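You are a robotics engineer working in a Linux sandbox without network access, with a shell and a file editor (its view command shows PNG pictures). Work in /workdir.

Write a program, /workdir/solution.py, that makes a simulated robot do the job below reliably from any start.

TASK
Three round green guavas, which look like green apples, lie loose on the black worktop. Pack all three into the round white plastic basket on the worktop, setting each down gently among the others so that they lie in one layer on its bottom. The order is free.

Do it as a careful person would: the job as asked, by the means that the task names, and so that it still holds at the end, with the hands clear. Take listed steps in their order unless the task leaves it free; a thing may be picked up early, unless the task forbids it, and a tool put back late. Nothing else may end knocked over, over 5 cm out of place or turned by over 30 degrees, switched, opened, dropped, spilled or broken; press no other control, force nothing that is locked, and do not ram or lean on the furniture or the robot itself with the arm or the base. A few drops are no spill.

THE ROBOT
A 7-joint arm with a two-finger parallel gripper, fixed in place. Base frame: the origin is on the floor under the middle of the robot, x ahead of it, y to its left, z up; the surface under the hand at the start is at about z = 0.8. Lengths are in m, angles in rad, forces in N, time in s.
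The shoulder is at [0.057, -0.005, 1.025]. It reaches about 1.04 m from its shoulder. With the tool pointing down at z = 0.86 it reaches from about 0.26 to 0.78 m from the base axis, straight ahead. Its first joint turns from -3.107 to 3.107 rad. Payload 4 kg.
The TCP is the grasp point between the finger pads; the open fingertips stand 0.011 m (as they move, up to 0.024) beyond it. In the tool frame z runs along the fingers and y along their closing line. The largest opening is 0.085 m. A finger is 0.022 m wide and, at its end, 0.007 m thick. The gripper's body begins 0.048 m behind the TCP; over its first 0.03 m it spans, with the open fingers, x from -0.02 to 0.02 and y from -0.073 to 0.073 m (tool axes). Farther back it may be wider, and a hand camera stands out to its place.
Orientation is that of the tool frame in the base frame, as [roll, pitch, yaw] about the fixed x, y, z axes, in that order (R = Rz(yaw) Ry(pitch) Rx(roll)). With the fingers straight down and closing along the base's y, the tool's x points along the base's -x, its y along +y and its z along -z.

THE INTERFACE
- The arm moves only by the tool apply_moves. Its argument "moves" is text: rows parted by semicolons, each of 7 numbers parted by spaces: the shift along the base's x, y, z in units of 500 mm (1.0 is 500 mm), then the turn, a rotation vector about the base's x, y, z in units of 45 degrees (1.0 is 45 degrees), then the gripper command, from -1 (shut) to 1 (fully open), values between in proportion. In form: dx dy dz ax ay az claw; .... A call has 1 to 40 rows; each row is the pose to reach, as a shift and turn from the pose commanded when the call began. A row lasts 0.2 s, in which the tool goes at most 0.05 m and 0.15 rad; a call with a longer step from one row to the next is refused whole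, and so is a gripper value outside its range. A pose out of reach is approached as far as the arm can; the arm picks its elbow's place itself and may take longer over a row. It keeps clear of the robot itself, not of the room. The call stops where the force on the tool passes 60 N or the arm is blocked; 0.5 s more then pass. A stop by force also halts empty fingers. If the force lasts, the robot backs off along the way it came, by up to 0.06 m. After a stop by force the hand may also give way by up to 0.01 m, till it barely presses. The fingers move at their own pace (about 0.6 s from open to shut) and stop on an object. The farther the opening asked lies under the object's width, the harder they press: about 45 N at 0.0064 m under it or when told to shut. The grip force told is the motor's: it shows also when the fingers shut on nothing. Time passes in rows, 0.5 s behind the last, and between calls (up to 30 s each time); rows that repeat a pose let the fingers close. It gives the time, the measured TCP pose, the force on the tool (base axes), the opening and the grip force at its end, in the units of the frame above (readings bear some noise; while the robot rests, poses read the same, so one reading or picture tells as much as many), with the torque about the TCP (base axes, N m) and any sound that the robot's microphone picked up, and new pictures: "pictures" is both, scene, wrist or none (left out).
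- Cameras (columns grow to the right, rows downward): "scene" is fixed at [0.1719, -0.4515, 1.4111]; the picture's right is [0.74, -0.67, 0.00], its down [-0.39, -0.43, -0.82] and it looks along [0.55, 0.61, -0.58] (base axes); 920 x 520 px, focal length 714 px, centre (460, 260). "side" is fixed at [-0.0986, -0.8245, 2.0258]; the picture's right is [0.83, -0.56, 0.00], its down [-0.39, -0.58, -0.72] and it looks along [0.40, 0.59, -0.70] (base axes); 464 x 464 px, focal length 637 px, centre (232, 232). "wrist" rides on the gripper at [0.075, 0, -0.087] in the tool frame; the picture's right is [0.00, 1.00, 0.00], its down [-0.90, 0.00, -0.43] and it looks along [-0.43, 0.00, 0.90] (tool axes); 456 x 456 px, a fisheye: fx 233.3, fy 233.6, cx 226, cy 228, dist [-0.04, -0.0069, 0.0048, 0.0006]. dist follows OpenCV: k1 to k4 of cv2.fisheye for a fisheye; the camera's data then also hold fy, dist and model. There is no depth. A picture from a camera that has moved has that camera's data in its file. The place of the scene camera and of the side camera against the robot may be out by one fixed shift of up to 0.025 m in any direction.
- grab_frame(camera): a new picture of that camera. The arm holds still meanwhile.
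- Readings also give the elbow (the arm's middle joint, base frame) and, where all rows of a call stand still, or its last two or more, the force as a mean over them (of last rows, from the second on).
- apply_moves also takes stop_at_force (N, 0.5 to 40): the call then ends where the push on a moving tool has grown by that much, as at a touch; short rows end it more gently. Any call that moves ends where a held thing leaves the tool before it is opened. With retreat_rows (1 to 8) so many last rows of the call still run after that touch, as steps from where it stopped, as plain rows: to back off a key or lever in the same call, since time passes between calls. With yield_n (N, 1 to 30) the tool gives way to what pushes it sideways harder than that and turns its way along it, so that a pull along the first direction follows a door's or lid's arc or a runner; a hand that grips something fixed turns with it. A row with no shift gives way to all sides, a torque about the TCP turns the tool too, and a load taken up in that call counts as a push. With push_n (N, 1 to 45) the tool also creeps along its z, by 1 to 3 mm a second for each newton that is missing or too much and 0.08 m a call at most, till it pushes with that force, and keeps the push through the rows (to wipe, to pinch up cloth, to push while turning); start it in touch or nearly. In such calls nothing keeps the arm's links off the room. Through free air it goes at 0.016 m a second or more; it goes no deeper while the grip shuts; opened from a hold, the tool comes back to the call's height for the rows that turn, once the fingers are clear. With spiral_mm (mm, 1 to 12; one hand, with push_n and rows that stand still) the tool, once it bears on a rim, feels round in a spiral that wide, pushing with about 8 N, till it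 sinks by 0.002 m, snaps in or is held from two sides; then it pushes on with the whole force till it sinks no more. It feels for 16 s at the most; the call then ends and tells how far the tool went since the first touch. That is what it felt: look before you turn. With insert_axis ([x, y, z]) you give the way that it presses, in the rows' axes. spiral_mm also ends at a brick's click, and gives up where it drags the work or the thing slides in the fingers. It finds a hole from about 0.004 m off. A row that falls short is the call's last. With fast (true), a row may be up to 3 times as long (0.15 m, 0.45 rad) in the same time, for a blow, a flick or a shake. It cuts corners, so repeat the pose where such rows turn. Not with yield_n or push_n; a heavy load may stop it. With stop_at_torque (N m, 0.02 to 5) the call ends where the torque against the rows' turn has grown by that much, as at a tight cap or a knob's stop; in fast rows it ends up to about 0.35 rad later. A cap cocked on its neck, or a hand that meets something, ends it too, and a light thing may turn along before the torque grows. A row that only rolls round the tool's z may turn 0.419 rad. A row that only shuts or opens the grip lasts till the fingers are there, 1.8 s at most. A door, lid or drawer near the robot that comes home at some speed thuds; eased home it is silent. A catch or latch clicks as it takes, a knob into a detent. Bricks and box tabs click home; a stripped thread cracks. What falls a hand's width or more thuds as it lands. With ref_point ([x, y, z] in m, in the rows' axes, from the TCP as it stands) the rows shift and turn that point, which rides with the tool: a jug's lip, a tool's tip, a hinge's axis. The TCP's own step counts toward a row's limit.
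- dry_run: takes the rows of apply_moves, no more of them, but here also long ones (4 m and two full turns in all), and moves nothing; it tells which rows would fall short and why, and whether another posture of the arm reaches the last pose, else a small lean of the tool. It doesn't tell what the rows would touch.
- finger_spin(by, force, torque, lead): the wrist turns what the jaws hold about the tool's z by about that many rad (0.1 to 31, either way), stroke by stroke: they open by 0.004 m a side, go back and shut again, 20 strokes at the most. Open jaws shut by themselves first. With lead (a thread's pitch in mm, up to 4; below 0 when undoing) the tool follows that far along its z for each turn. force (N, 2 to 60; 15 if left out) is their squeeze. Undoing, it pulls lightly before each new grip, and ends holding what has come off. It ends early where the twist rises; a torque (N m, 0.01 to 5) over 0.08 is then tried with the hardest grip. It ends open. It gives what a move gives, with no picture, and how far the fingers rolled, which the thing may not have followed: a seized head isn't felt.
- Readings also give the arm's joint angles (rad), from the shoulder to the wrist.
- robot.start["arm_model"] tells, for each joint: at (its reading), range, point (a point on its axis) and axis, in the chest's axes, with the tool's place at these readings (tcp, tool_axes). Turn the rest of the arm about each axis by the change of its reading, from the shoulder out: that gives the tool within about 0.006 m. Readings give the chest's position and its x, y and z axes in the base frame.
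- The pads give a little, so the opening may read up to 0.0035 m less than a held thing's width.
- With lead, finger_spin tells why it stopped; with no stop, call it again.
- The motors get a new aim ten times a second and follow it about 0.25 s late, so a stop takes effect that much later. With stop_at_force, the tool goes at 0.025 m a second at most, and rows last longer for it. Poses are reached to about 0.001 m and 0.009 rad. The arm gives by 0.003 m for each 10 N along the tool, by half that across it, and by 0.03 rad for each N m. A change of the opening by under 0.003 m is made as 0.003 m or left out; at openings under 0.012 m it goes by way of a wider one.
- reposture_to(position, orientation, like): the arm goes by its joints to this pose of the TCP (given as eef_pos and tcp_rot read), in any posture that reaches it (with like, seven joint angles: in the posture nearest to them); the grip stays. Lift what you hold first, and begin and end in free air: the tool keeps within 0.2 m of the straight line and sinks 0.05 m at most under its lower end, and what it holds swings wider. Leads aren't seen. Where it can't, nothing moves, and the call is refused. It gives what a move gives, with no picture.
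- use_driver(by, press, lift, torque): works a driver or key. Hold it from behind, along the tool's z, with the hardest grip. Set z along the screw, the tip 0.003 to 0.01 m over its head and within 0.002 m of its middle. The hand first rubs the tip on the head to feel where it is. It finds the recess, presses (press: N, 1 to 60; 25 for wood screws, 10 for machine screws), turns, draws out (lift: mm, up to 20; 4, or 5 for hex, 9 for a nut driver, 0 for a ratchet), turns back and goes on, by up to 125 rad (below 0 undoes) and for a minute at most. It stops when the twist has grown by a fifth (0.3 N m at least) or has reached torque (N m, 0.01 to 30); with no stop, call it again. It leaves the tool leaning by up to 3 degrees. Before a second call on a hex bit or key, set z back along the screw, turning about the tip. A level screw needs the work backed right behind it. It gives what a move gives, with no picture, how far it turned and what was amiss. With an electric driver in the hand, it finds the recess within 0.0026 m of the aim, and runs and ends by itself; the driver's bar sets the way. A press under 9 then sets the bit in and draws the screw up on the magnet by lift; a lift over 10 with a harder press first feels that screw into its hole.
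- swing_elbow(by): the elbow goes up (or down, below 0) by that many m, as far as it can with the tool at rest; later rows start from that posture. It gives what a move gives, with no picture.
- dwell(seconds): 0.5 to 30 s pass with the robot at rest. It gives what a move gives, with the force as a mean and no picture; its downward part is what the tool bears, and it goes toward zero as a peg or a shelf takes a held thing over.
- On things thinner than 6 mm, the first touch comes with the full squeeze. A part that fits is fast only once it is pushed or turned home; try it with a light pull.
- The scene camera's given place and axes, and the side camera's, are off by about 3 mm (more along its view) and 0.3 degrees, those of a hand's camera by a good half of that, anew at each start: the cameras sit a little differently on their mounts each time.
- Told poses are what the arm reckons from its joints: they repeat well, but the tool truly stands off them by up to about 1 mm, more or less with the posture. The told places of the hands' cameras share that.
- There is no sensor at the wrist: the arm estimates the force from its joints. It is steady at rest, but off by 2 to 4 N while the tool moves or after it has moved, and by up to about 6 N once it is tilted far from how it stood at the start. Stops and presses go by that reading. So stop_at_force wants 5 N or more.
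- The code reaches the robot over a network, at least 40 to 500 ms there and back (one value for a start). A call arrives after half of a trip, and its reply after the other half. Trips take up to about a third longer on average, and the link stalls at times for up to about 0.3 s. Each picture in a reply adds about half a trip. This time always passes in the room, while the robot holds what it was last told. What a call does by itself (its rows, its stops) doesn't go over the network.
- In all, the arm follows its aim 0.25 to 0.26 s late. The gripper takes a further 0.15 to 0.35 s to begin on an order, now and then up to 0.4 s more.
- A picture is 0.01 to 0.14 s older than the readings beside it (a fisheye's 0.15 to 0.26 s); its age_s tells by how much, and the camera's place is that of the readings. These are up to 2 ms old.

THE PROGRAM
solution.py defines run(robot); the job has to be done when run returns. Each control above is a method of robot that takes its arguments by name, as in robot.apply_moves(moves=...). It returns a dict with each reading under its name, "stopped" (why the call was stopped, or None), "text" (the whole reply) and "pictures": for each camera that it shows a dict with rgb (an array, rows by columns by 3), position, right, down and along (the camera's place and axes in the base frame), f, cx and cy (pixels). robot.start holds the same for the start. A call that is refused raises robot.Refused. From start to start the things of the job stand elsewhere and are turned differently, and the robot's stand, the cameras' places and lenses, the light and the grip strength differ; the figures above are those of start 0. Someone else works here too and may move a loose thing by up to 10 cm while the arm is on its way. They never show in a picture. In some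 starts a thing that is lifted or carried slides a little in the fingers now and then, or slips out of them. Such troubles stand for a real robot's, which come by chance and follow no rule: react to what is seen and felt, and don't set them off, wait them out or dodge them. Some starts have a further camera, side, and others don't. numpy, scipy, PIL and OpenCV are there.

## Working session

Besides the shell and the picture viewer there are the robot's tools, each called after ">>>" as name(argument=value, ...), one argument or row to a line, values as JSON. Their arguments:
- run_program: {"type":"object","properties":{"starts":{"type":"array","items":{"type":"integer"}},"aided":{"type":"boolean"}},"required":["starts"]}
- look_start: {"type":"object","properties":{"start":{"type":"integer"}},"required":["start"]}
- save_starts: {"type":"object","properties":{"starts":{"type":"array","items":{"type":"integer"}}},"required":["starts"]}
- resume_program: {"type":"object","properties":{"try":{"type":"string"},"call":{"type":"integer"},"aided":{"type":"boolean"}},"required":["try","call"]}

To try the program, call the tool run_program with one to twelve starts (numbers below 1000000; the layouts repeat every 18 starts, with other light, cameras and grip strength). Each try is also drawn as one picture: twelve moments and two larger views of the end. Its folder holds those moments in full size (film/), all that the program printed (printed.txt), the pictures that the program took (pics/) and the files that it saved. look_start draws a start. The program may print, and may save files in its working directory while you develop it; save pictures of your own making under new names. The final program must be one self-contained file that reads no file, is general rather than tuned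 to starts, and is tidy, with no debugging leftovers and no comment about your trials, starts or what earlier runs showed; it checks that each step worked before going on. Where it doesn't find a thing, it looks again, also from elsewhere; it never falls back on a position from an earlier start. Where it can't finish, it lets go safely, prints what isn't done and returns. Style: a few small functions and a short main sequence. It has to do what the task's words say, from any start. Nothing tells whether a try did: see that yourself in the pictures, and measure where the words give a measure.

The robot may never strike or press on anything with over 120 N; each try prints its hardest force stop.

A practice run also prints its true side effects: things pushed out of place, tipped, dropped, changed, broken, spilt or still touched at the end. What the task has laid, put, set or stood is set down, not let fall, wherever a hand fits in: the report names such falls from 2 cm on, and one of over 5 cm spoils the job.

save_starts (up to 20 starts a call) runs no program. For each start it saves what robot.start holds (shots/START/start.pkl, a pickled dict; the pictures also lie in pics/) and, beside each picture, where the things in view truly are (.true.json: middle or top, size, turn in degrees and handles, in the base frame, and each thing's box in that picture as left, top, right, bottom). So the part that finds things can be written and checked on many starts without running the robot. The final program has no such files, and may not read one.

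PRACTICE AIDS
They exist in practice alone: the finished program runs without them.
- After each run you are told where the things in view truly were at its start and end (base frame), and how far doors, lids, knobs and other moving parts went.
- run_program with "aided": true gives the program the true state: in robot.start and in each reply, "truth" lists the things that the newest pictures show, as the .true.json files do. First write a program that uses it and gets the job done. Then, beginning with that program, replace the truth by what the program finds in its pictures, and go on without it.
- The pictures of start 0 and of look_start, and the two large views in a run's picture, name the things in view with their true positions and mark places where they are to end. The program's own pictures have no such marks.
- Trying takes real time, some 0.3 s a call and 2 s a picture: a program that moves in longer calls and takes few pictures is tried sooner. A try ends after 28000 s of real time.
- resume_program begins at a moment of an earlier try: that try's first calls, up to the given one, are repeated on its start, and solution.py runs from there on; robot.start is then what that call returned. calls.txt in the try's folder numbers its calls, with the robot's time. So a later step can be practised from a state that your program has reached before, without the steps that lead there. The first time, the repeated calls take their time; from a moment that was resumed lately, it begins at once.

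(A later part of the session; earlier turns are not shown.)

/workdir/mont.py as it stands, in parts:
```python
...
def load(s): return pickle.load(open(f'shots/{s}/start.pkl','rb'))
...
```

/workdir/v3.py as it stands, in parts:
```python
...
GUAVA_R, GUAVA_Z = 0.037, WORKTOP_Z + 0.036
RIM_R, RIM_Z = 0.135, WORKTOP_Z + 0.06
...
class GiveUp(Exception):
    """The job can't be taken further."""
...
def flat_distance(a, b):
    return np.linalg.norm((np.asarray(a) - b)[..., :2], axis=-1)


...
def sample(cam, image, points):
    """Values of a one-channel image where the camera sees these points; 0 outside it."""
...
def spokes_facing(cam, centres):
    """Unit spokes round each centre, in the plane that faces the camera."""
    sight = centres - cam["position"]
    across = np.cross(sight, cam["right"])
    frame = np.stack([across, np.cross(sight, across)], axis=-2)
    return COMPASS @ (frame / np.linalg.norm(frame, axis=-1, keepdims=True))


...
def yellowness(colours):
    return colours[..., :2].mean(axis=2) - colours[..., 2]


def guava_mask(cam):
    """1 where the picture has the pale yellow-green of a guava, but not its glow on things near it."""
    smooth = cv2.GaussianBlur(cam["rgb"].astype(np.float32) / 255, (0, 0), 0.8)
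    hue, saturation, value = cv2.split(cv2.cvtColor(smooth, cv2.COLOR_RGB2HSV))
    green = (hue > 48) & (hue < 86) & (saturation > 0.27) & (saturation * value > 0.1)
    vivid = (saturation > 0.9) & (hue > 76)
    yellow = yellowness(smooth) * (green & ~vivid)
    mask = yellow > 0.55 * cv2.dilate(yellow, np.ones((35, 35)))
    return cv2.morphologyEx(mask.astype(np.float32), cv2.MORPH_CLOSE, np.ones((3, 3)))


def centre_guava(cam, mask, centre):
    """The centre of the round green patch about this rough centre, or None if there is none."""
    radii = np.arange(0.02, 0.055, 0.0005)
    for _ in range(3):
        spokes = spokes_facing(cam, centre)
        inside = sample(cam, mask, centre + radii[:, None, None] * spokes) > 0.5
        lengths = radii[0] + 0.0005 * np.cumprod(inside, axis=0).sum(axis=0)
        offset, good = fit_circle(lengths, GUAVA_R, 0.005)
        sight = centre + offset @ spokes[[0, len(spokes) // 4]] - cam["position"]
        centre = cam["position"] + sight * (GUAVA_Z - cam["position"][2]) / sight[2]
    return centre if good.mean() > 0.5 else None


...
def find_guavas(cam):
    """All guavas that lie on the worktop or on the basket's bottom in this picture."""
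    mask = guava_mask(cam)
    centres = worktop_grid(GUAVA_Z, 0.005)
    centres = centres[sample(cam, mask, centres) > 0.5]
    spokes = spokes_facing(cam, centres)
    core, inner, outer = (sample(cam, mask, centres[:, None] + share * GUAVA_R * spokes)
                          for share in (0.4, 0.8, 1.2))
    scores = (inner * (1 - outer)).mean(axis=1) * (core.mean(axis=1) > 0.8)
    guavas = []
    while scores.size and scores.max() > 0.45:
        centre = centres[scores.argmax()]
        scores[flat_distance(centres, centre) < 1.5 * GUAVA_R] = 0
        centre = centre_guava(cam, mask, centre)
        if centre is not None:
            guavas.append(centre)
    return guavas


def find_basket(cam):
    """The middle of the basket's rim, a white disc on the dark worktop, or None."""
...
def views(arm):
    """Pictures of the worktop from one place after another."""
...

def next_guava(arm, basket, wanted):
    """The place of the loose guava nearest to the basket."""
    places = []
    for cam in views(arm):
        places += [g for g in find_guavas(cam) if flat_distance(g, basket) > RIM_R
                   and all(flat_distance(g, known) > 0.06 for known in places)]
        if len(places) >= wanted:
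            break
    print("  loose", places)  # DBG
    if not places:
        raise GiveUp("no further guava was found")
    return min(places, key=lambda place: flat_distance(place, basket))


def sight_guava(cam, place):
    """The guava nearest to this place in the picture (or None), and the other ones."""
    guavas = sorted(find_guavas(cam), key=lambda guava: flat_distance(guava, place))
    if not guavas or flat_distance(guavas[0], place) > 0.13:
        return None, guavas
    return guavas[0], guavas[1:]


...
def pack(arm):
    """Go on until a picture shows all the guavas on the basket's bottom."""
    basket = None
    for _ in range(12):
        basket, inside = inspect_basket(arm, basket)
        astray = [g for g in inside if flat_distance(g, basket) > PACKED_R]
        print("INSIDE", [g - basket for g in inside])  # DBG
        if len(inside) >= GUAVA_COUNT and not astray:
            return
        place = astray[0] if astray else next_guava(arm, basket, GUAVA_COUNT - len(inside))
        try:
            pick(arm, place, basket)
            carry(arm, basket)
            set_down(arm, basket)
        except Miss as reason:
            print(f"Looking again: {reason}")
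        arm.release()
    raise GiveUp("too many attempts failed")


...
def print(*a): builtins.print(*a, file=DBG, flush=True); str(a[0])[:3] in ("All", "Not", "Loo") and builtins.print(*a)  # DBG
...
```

View /workdir/t.png

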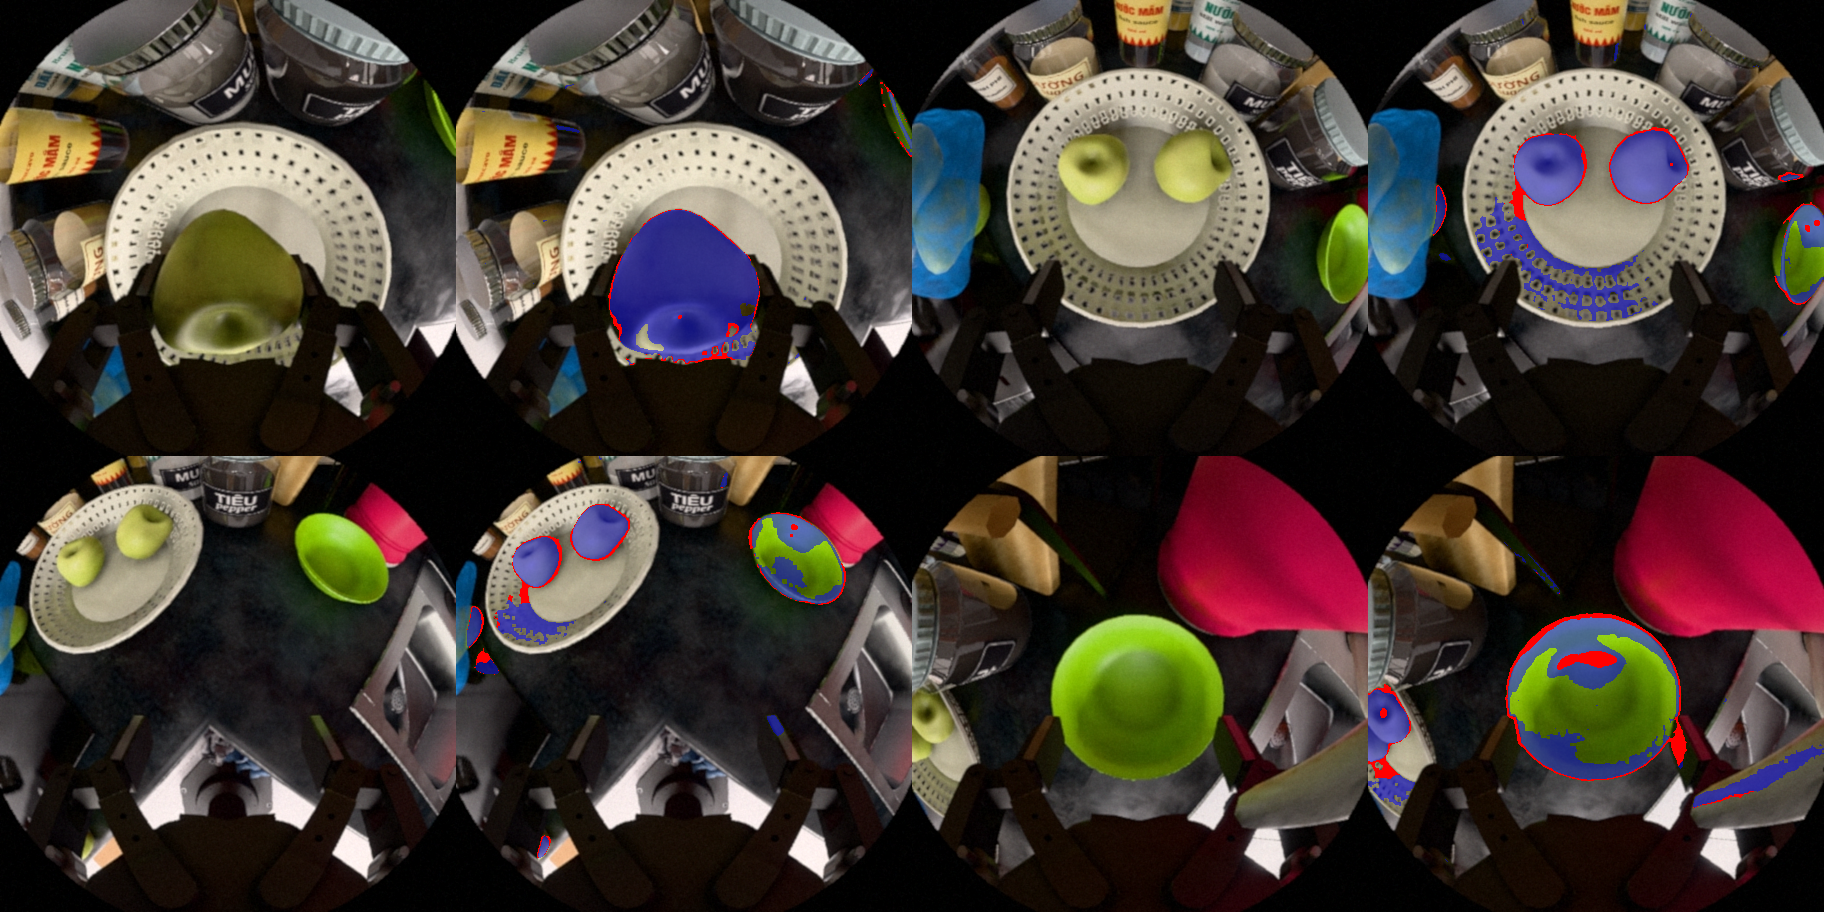

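```bash
cd /workdir && cat > t_col.py <<'E'
import pickle,glob,cv2,numpy as np,sys,json
import v3
from v3 import *
import builtins; print=builtins.print
v3.print=lambda *a:None
def truth(s):
    G=[];b=None
    for f in glob.glob(f'shots/{s%18}/pics/*scene.true.json'):
        for t in json.load(open(f))['things']:
            if t['name']=='guava basket': b=np.array(t['top'])
            if t['name']=='guava': G.append(np.array(t['centre']))
    return b,G
def col(cam,p,r):
    f=cv2.GaussianBlur(cam['rgb'].astype(np.float32)/255,(0,0),.8); h=cv2.cvtColor(f,cv2.COLOR_RGB2HSV)
    pts=p+np.array([.3,.5,.7])[:,None,None]*r*spokes_facing(cam,p)
    return [np.median(sample(cam,np.ascontiguousarray(h[...,i]),pts)) for i in range(3)]
for d in sorted(glob.glob('runs/01[346]_*')):
    s=int(d.split('start')[1]); b,G=truth(s)
    L=pickle.load(open(d+'/log.pkl','rb'))
    bowl=np.array([b[0]-.028,b[1]-.318,.835])
    g=[];w=[]
    for st,cam in L:
        if st['eef_pos'][2]<.935: continue
        for c in find_guavas(cam):
            if flat_distance(c,b)<.1 or flat_distance(G,c).min()<.03: g.append(col(cam,c,.037))
        if flat_distance(st['eef_pos'],np.array([.52,-.04,0]))<.01: w.append(col(cam,bowl,.05))
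    g=np.array(g);w=np.array(w)
    print('%-12s guava hue %.0f-%.0f sat %.2f-%.2f val %.2f-%.2f | bowl hue %.0f sat %.2f'%(d[5:],g[:,0].min(),g[:,0].max(),g[:,1].min(),g[:,1].max(),g[:,2].min(),g[:,2].max(),*w.mean(0)[:2]))
E
python t_col.py
```

```text
013_start0   guava hue 67-70 sat 0.48-0.64 val 0.31-0.62 | bowl hue 83 sat 0.98
013_start21  guava hue 68-71 sat 0.43-0.58 val 0.58-0.96 | bowl hue 82 sat 0.99
013_start22  guava hue 68-72 sat 0.47-0.76 val 0.31-0.73 | bowl hue 83 sat 0.99
013_start23  guava hue 62-64 sat 0.48-0.57 val 0.59-0.85 | bowl hue 80 sat 0.98
013_start3   guava hue 65-67 sat 0.50-0.70 val 0.41-0.79 | bowl hue 81 sat 0.99
013_start7   guava hue 68-70 sat 0.50-0.68 val 0.47-0.97 | bowl hue 82 sat 0.99
014_start1   guava hue 64-66 sat 0.49-0.62 val 0.52-0.89 | bowl hue 81 sat 0.99
014_start10  guava hue 65-68 sat 0.43-0.58 val 0.45-0.82 | bowl hue 81 sat 0.99
014_start23  guava hue 61-65 sat 0.49-0.67 val 0.52-0.89 | bowl hue 80 sat 0.98
014_start4   guava hue 68-73 sat 0.45-0.77 val 0.31-0.83 | bowl hue 83 sat 0.98
014_start5   guava hue 68-72 sat 0.45-0.62 val 0.53-0.89 | bowl hue 82 sat 0.99
014_start6   guava hue 65-67 sat 0.52-0.74 val 0.43-0.75 | bowl hue 81 sat 0.99
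014_start8   guava hue 65-68 sat 0.49-0.69 val 0.49-0.84 | bowl hue 80 sat 0.98
014_start9   guava hue 67-71 sat 0.47-0.70 val 0.49-0.88 | bowl hue 81 sat 0.99
016_start10  guava hue 66-68 sat 0.41-0.57 val 0.48-0.74 | bowl hue 81 sat 0.99
016_start11  guava hue 62-66 sat 0.48-0.62 val 0.50-0.84 | bowl hue 80 sat 0.99
016_start12  guava hue 50-62 sat 0.30-0.71 val 0.35-0.90 | bowl hue 78 sat 0.98
016_start13  guava hue 64-67 sat 0.52-0.70 val 0.39-0.80 | bowl hue 81 sat 0.99
016_start14  guava hue 71-73 sat 0.49-0.70 val 0.46-0.83 | bowl hue 83 sat 0.99
016_start15  guava hue 67-72 sat 0.47-0.60 val 0.36-0.75 | bowl hue 82 sat 0.98
016_start16  guava hue 64-67 sat 0.50-0.69 val 0.44-0.77 | bowl hue 81 sat 0.99
016_start17  guava hue 65-67 sat 0.50-0.75 val 0.41-0.85 | bowl hue 81 sat 0.99
016_start4   guava hue 72-74 sat 0.45-0.65 val 0.45-0.76 | bowl hue 83 sat 0.98
016_start8   guava hue 65-68 sat 0.52-0.70 val 0.47-0.80 | bowl hue 80 sat 0.98
```

```bash
cd /workdir && cp v3.py v3_old.py && python - <<'E'
s=open('v3.py').read()
def rep(a,b):
    global s
    assert s.count(a)==1,(s.count(a),a)
    s=s.replace(a,b)
def between(a,b,new):
    global s
    i=s.index(a); j=s.index(b,i)
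    s=s[:i]+new+s[j:]
between("def guava_mask","def centre_guava",'''def green_things(cam):
    """The picture's hue and saturation, and a mask of yellow-green things without their glow."""
    smooth = cv2.GaussianBlur(cam["rgb"].astype(np.float32) / 255, (0, 0), 0.8)
    hue, saturation, value = cv2.split(cv2.cvtColor(smooth, cv2.COLOR_RGB2HSV))
    green = (hue > 46) & (hue < 95) & (saturation > 0.25) & (saturation * value > 0.1)
    yellow = yellowness(smooth) * green
    mask = (yellow > 0.55 * cv2.dilate(yellow, np.ones((35, 35)))).astype(np.float32)
    return hue, saturation, cv2.morphologyEx(mask, cv2.MORPH_CLOSE, np.ones((3, 3)))


def is_pale_green(cam, hue, saturation, centre):
    """Whether the thing at this centre has a guava's colour, not a label's or a plastic's."""
    points = centre + np.array([0.3, 0.5, 0.7])[:, None, None] * GUAVA_R * spokes_facing(cam, centre)
    tone, depth = (np.median(sample(cam, image, points)) for image in (hue, saturation))
    return 53 < tone < 82 and 0.3 < depth < 0.87


''')
rep("    mask = guava_mask(cam)\n","    hue, saturation, mask = green_things(cam)\n")
rep("        if centre is not None:\n            guavas.append","        if centre is not None and is_pale_green(cam, hue, saturation, centre):\n            guavas.append")
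open('v3.py','w').write(s)
E
cat > t_fp.py <<'E'
import pickle,glob,cv2,numpy as np,sys,json,re
import v3,v3_old
from v3 import flat_distance
v3.print=v3_old.print=lambda *a:None
from multiprocessing import Pool
def truth(s):
    G=[];b=None
    for f in glob.glob(f'shots/{s%18}/pics/*scene.true.json'):
        for t in json.load(open(f))['things']:
            if t['name']=='guava basket': b=np.array(t['top'])
            if t['name']=='guava': G.append(np.array(t['centre']))
    return b,G
def job(d):
    s=int(d.split('start')[1]); b,G=truth(s)
    L=pickle.load(open(d+'/log.pkl','rb')); out=[]; n=[0,0]
    for k,(st,cam) in enumerate(L):
        high=st['eef_pos'][2]>.935
        res=[m.find_guavas(cam) for m in (v3_old,v3)]
        true=lambda c: flat_distance(c,b)<.075 or flat_distance(G,c).min()<.04
        for i in (0,1): n[i]+=sum(map(true,res[i]))
        fp=[np.round(c[:2],2).tolist() for c in res[1] if not true(c)]
        lost=[np.round(g[:2],2).tolist() for g in res[0] if true(g) and all(flat_distance(g,h)>.01 for h in res[1])]
        if (fp and (high or st['width']>.08)) or (lost and high): out.append(f"{k}{'H' if high else ''} fp{fp} lost{lost}")
    return f'{d[5:]} {n} '+'; '.join(out)
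if __name__=='__main__':
    with Pool(2) as p:
        for o in p.map(job,sorted(glob.glob(sys.argv[1]))): print(o[:400])
E
python t_fp.py 'runs/01[346]_*'
```

```text
013_start0 [np.int64(66), np.int64(66)] 
013_start21 [np.int64(60), np.int64(61)] 
013_start22 [np.int64(56), np.int64(56)] 
013_start23 [np.int64(68), np.int64(68)] 
013_start3 [np.int64(121), np.int64(121)] 4 fp[[0.27, 0.36]] lost[]
013_start7 [np.int64(54), np.int64(54)] 
014_start1 [np.int64(56), np.int64(56)] 
014_start10 [np.int64(66), np.int64(66)] 
014_start23 [np.int64(64), np.int64(64)] 
014_start4 [np.int64(55), np.int64(55)] 28H fp[] lost[[0.29, 0.18]]
014_start5 [np.int64(63), np.int64(63)] 
014_start6 [np.int64(61), np.int64(61)] 
014_start8 [np.int64(53), np.int64(53)] 
014_start9 [np.int64(65), np.int64(65)] 
016_start10 [np.int64(65), np.int64(65)] 
016_start11 [np.int64(61), np.int64(61)] 
016_start12 [np.int64(91), np.int64(91)] 25H fp[[0.74, -0.21]] lost[]
016_start13 [np.int64(59), np.int64(59)] 
016_start14 [np.int64(58), np.int64(58)] 
016_start15 [np.int64(61), np.int64(61)] 
016_start16 [np.int64(54), np.int64(54)] 
016_start17 [np.int64(56), np.int64(56)] 
016_start4 [np.int64(55), np.int64(55)] 
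016_start8 [np.int64(53), np.int64(53)] 
```

```bash
cd /workdir && python - <<'E'
s=open('v3.py').read()
def rep(a,b):
    global s
    assert s.count(a)==1,(s.count(a),a)
    s=s.replace(a,b)
def between(a,b,new):
    global s
    i=s.index(a); j=s.index(b,i)
    s=s[:i]+new+s[j:]
between("def next_guava","def sight_guava",'''def next_guava(arm, basket, wanted, missed):
    """The place of the loose guava nearest to the basket; places of failed attempts come last."""
    places = []
    for cam in views(arm):
        places += [g for g in find_guavas(cam) if flat_distance(g, basket) > RIM_R
                   and all(flat_distance(g, known) > 0.06 for known in places)]
        fresh = [p for p in places if all(flat_distance(p, tried) > 0.04 for tried in missed)]
        if len(fresh) >= wanted:
            break
    print("  loose", places)  # DBG
    if not places:
        raise GiveUp("no further guava was found")
    return min(fresh or places, key=lambda place: flat_distance(place, basket))


''')
rep("    basket = None\n    for _ in range(12):","    basket, missed = None, []\n    for _ in range(12):")
rep("GUAVA_COUNT - len(inside))","GUAVA_COUNT - len(inside), missed)")
rep('''            print(f"Looking again: {reason}")
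''','''            print(f"Looking again: {reason}")
            missed.append(place)
''')
open('v3.py','w').write(s)
E
cat > t_st.py <<'E'
import pickle,glob,cv2,numpy as np,sys,json,re
import v3
from v3 import flat_distance
from t_fp import truth
v3.print=lambda *a:None
from multiprocessing import Pool
V={'warm':((1.08,1,.9),1,0),'cool':((.92,1,1.1),1,0),'green':((.95,1.03,.95),1,0),'pink':((1.03,.96,1.03),1,0),'dark':((.6,.6,.6),1,0),'bright':((1.3,1.3,1.3),1,0),'blur':((1,1,1),1,1.3),'flat':((1,1,1),.75,0)}
def job(d):
    s=int(d.split('start')[1]); b,G=truth(s)
    L=pickle.load(open(d+'/log.pkl','rb')); R={v:np.zeros(5,int) for v in V}
    true=lambda c: flat_distance(c,b)<.075 or flat_distance(G,c).min()<.04
    ks=[k for k,(st,c) in enumerate(L) if st['eef_pos'][2]>.935][:14]
    for k in ks:
        st,cam=L[k]; base=[g for g in v3.find_guavas(cam) if true(g)]; into=abs(st['eef_pos'][2]-.955)<.003 and st['eef_pos'][0]>.55
        for v,(gain,sat,bl) in V.items():
            f=cam['rgb'].astype(np.float32)*gain; m=f.mean(2,keepdims=True); f=m+(f-m)*sat
            if bl: f=cv2.GaussianBlur(f,(0,0),bl)
            c=dict(cam,rgb=np.clip(f,0,255).astype(np.uint8)); r=v3.find_guavas(c)
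            B=v3.find_basket(c) if into else b
            R[v]+=[len(base),sum(all(flat_distance(g,h)>.012 for h in r) for g in base),sum(not true(h) and not (into and flat_distance(h,b)>.135) for h in r),into,B is None or flat_distance(B,b)>.008]
    return d,R
if __name__=='__main__':
    T={v:np.zeros(5,int) for v in V}
    with Pool(2) as p:
        for d,R in p.map(job,sorted(glob.glob('runs/016_*')+glob.glob('runs/014_start[1569]')+glob.glob('runs/013_start2?'))):
            for v in V: T[v]+=R[v]
            bad={v:R[v][[1,2,4]].tolist() for v in V if R[v][[1,2,4]].sum()>1}
            if bad: print(d,bad)
    print('n lost fp nb badb',{v:T[v].tolist() for v in V})
E
time python t_st.py
```

```text
runs/013_start21 {'cool': [11, 0, 0], 'bright': [6, 0, 0]}
runs/013_start22 {'cool': [11, 0, 0]}
runs/014_start5 {'cool': [5, 0, 0]}
runs/016_start10 {'bright': [2, 0, 0]}
runs/016_start12 {'warm': [18, 0, 0], 'pink': [20, 0, 0]}
runs/016_start14 {'cool': [12, 0, 0]}
runs/016_start15 {'cool': [10, 0, 0]}
runs/016_start4 {'cool': [20, 0, 0]}
runs/016_start8 {'green': [0, 2, 0]}
n lost fp nb badb {'warm': [357, 18, 1, 119, 0], 'cool': [357, 70, 0, 119, 0], 'green': [357, 0, 5, 119, 0], 'pink': [357, 20, 0, 119, 0], 'dark': [357, 1, 0, 119, 0], 'bright': [357, 11, 0, 119, 0], 'blur': [357, 1, 1, 119, 0], 'flat': [357, 1, 3, 119, 0]}
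real	1m7.569s
user	2m1.163s
sys	0m6.780s
```

```bash
cd /workdir && sed -i 's/(hue > 46) \& (hue < 95) \& (saturation > 0.25)/(hue > 44) \& (hue < 100) \& (saturation > 0.22)/; s/return 53 < tone < 82 and 0.3 < depth < 0.87/return 48 < tone < 90 and 0.28 < depth < 0.87/' v3.py && grep -n "hue >\|tone <" v3.py && python t_st.py && python t_fp.py 'runs/01[346]_*' | grep "fp"
```

```text
121:    green = (hue > 44) & (hue < 100) & (saturation > 0.22) & (saturation * value > 0.1)
131:    return 48 < tone < 90 and 0.28 < depth < 0.87
runs/013_start21 {'bright': [6, 0, 0]}
runs/013_start22 {'cool': [3, 0, 0], 'pink': [2, 0, 0], 'bright': [2, 0, 0], 'blur': [2, 0, 0], 'flat': [2, 0, 0]}
runs/014_start1 {'blur': [0, 2, 0]}
runs/016_start10 {'bright': [2, 0, 0]}
runs/016_start12 {'green': [0, 2, 0], 'bright': [1, 2, 0], 'blur': [1, 2, 0]}
runs/016_start14 {'flat': [0, 4, 0]}
runs/016_start4 {'cool': [2, 0, 0], 'pink': [2, 0, 0], 'bright': [2, 0, 0], 'blur': [2, 0, 0], 'flat': [2, 0, 0]}
runs/016_start8 {'green': [0, 2, 0]}
n lost fp nb badb {'warm': [361, 1, 2, 119, 0], 'cool': [361, 6, 0, 119, 0], 'green': [361, 0, 8, 119, 0], 'pink': [361, 4, 0, 119, 0], 'dark': [361, 1, 0, 119, 0], 'bright': [361, 14, 3, 119, 0], 'blur': [361, 5, 5, 119, 0], 'flat': [361, 4, 7, 119, 0]}
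013_start23 [np.int64(68), np.int64(68)] 12H fp[[0.78, -0.25]] lost[]; 25H fp[[0.78, -0.25]] lost[]; 37H fp[[0.78, -0.25]] lost[]
013_start3 [np.int64(121), np.int64(121)] 4 fp[[0.27, 0.36]] lost[]; 12H fp[[0.78, -0.26]] lost[]; 25H fp[[0.78, -0.26]] lost[]; 38H fp[[0.78, -0.26]] lost[]; 51H fp[[0.78, -0.26]] lost[]; 62H fp[[0.78, -0.26]] lost[]
013_start7 [np.int64(54), np.int64(54)] 11H fp[[0.75, -0.29]] lost[]; 37H fp[[0.89, 0.15]] lost[]
014_start1 [np.int64(56), np.int64(56)] 12H fp[[0.78, -0.25]] lost[]; 25H fp[[0.78, -0.25]] lost[]; 28H fp[[0.71, 0.15]] lost[]; 38H fp[[0.78, -0.25]] lost[]
014_start10 [np.int64(66), np.int64(66)] 12H fp[[0.75, -0.29]] lost[]; 25H fp[[0.75, -0.29]] lost[]; 27H fp[[0.75, -0.29]] lost[]; 29H fp[[0.75, -0.29]] lost[]
014_start23 [np.int64(64), np.int64(64)] 12H fp[[0.78, -0.25]] lost[]; 25H fp[[0.78, -0.25]] lost[]; 37H fp[[0.78, -0.25]] lost[]
014_start8 [np.int64(53), np.int64(53)] 25H fp[[0.75, -0.29]] lost[]; 27H fp[[0.75, -0.29]] lost[]; 40H fp[[0.75, -0.29]] lost[]
016_start10 [np.int64(65), np.int64(65)] 12H fp[[0.75, -0.29]] lost[]; 25H fp[[0.75, -0.29]] lost[]
016_start12 [np.int64(91), np.int64(91)] 12H fp[[0.74, -0.21]] lost[]; 15H fp[[0.66, 0.17]] lost[]; 25H fp[[0.74, -0.21]] lost[]; 31H fp[[0.66, 0.16]] lost[]; 32 fp[[0.66, 0.16]] lost[]; 35 fp[[0.66, 0.16]] lost[]; 36H fp[[0.75, -0.22]] lost[]; 37H fp[[0.66, 0.17]] lost[]; 38 fp[[0.66, 0.16]] lost[]; 40H fp[[0.66, 0.17]] lost[]; 41 fp[[0.65, 0.16]] lost[]; 49H fp[[0.66, 0.17]] lost[]; 50 fp[[0.66,
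016_start13 [np.int64(59), np.int64(59)] 12H fp[[0.82, -0.21]] lost[]; 25H fp[[0.82, -0.21]] lost[]
016_start16 [np.int64(54), np.int64(54)] 12H fp[[0.78, -0.25]] lost[]; 25H fp[[0.78, -0.25]] lost[]
016_start8 [np.int64(53), np.int64(53)] 12H fp[[0.75, -0.29]] lost[]
```

```bash
cd /workdir && cat > t_ft.py <<'E'
import pickle,glob,cv2,numpy as np,sys,json,re
import v3
from v3 import flat_distance,sample,spokes_facing,GUAVA_R
from t_fp import truth
from t_st import V
v3.print=lambda *a:None
v3.is_pale_green=lambda *a:True
from multiprocessing import Pool
def feats(cam,c):
    hue,sat,mask=v3.green_things(cam); y=v3.yellowness(cv2.GaussianBlur(cam['rgb'].astype(np.float32),(0,0),.8))
    sp=spokes_facing(cam,c); pts=c+np.array([.3,.5,.7])[:,None,None]*GUAVA_R*sp
    m=sample(cam,mask,pts)>.5; p=pts[m]
    yi=sample(cam,y,p)
    return [np.median(sample(cam,hue,p)),np.median(sample(cam,sat,p)),np.median(sample(cam,y,c+1.25*GUAVA_R*sp))/np.median(yi),m.mean(),np.median(yi)]
def job(d):
    s=int(d.split('start')[1]); b,G=truth(s)
    L=pickle.load(open(d+'/log.pkl','rb')); R=[]
    true=lambda c: flat_distance(c,b)<.068 or flat_distance(G,c).min()<.04
    for k,(st,cam) in enumerate(L[:44]):
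        if st['eef_pos'][2]<.935: continue
        for v,(gain,sat,bl) in [('base',((1,1,1),1,0)),*V.items()]:
            f=cam['rgb'].astype(np.float32)*gain; m=f.mean(2,keepdims=True); f=m+(f-m)*sat
            if bl: f=cv2.GaussianBlur(f,(0,0),bl)
            c=dict(cam,rgb=np.clip(f,0,255).astype(np.uint8))
            for g in v3.find_guavas(c):
                kind='true' if true(g) else 'wall' if flat_distance(g,b)<.14 else 'bowl' if flat_distance(g,b+[-.03,-.32,0])<.09 else 'other'
                R.append((kind,v,d,k,g[:2],feats(c,g)))
    return R
if __name__=='__main__':
    with Pool(2) as p: R=sum(p.map(job,sorted(glob.glob('runs/016_*')+glob.glob('runs/014_start[1569]')+glob.glob('runs/013_start2?'))),[])
    pickle.dump(R,open('feats.pkl','wb'))
    np.set_printoptions(precision=2,suppress=True)
    for kind in('true','wall','bowl','other'):
        for base in (1,0):
            F=np.array([r[5] for r in R if r[0]==kind and (r[1]=='base')==base])
            if len(F): print(kind,'base' if base else 'stress',len(F),'| hue sat ratio solid yellow'); print(np.percentile(F,[0,2,50,98,100],axis=0).T)
E
python t_ft.py
```

```text
true base 376 | hue sat ratio solid yellow
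[[ 58.24  58.59  66.48  72.9   73.77]
 [  0.43   0.47   0.53   0.7    0.8 ]
 [ -0.11  -0.07   0.14   0.29   0.45]
 [  0.55   0.68   1.     1.     1.  ]
 [ 61.74  63.95  82.73 100.77 103.78]]
true stress 2980 | hue sat ratio solid yellow
[[ 50.06  52.27  66.22  82.04  85.22]
 [  0.35   0.39   0.53   0.7    0.82]
 [ -0.26  -0.1    0.11   0.36   0.47]
 [  0.55   0.68   1.     1.     1.  ]
 [ 37.14  44.01  78.42 115.13 127.1 ]]
wall base 5 | hue sat ratio solid yellow
[[49.65 49.7  50.24 58.25 58.93]
 [ 0.29  0.29  0.3   0.3   0.3 ]
 [ 0.82  0.82  0.85  0.86  0.86]
 [ 0.74  0.75  0.87  0.9   0.9 ]
 [31.58 31.67 33.43 34.58 34.65]]
wall stress 27 | hue sat ratio solid yellow
[[44.4  44.56 49.86 70.64 76.32]
 [ 0.23  0.24  0.3   0.58  0.79]
 [ 0.02  0.37  0.85  1.08  1.09]
 [ 0.68  0.71  0.89  1.    1.  ]
 [29.3  30.5  37.57 51.8  53.67]]
bowl base 93 | hue sat ratio solid yellow
[[ 78.57  78.88  82.17  84.14  85.49]
 [  0.71   0.77   0.99   1.     1.  ]
 [  0.     0.01   0.16   0.69   0.88]
 [  0.81   0.84   1.     1.     1.  ]
 [ 66.32  68.46  91.11 162.02 164.37]]
bowl stress 776 | hue sat ratio solid yellow
[[ 75.47  76.15  82.08  86.94  89.83]
 [  0.59   0.7    0.99   1.     1.  ]
 [  0.     0.     0.17   0.66   0.88]
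 [  0.8    0.84   1.     1.     1.  ]
 [ 39.55  48.62  89.86 158.61 202.07]]
other base 4 | hue sat ratio solid yellow
[[48.13 48.13 48.34 48.72 48.73]
 [ 0.26  0.26  0.27  0.27  0.27]
 [ 0.3   0.3   0.31  0.33  0.34]
 [ 0.91  0.91  0.93  0.95  0.95]
 [30.27 30.42 33.01 34.48 34.56]]
other stress 94 | hue sat ratio solid yellow
[[45.38 48.14 59.08 71.5  73.92]
 [ 0.26  0.26  0.31  0.81  0.84]
 [ 0.    0.02  0.52  0.75  0.92]
 [ 0.72  0.75  0.94  1.    1.  ]
 [27.89 29.6  42.75 66.82 79.05]]
```

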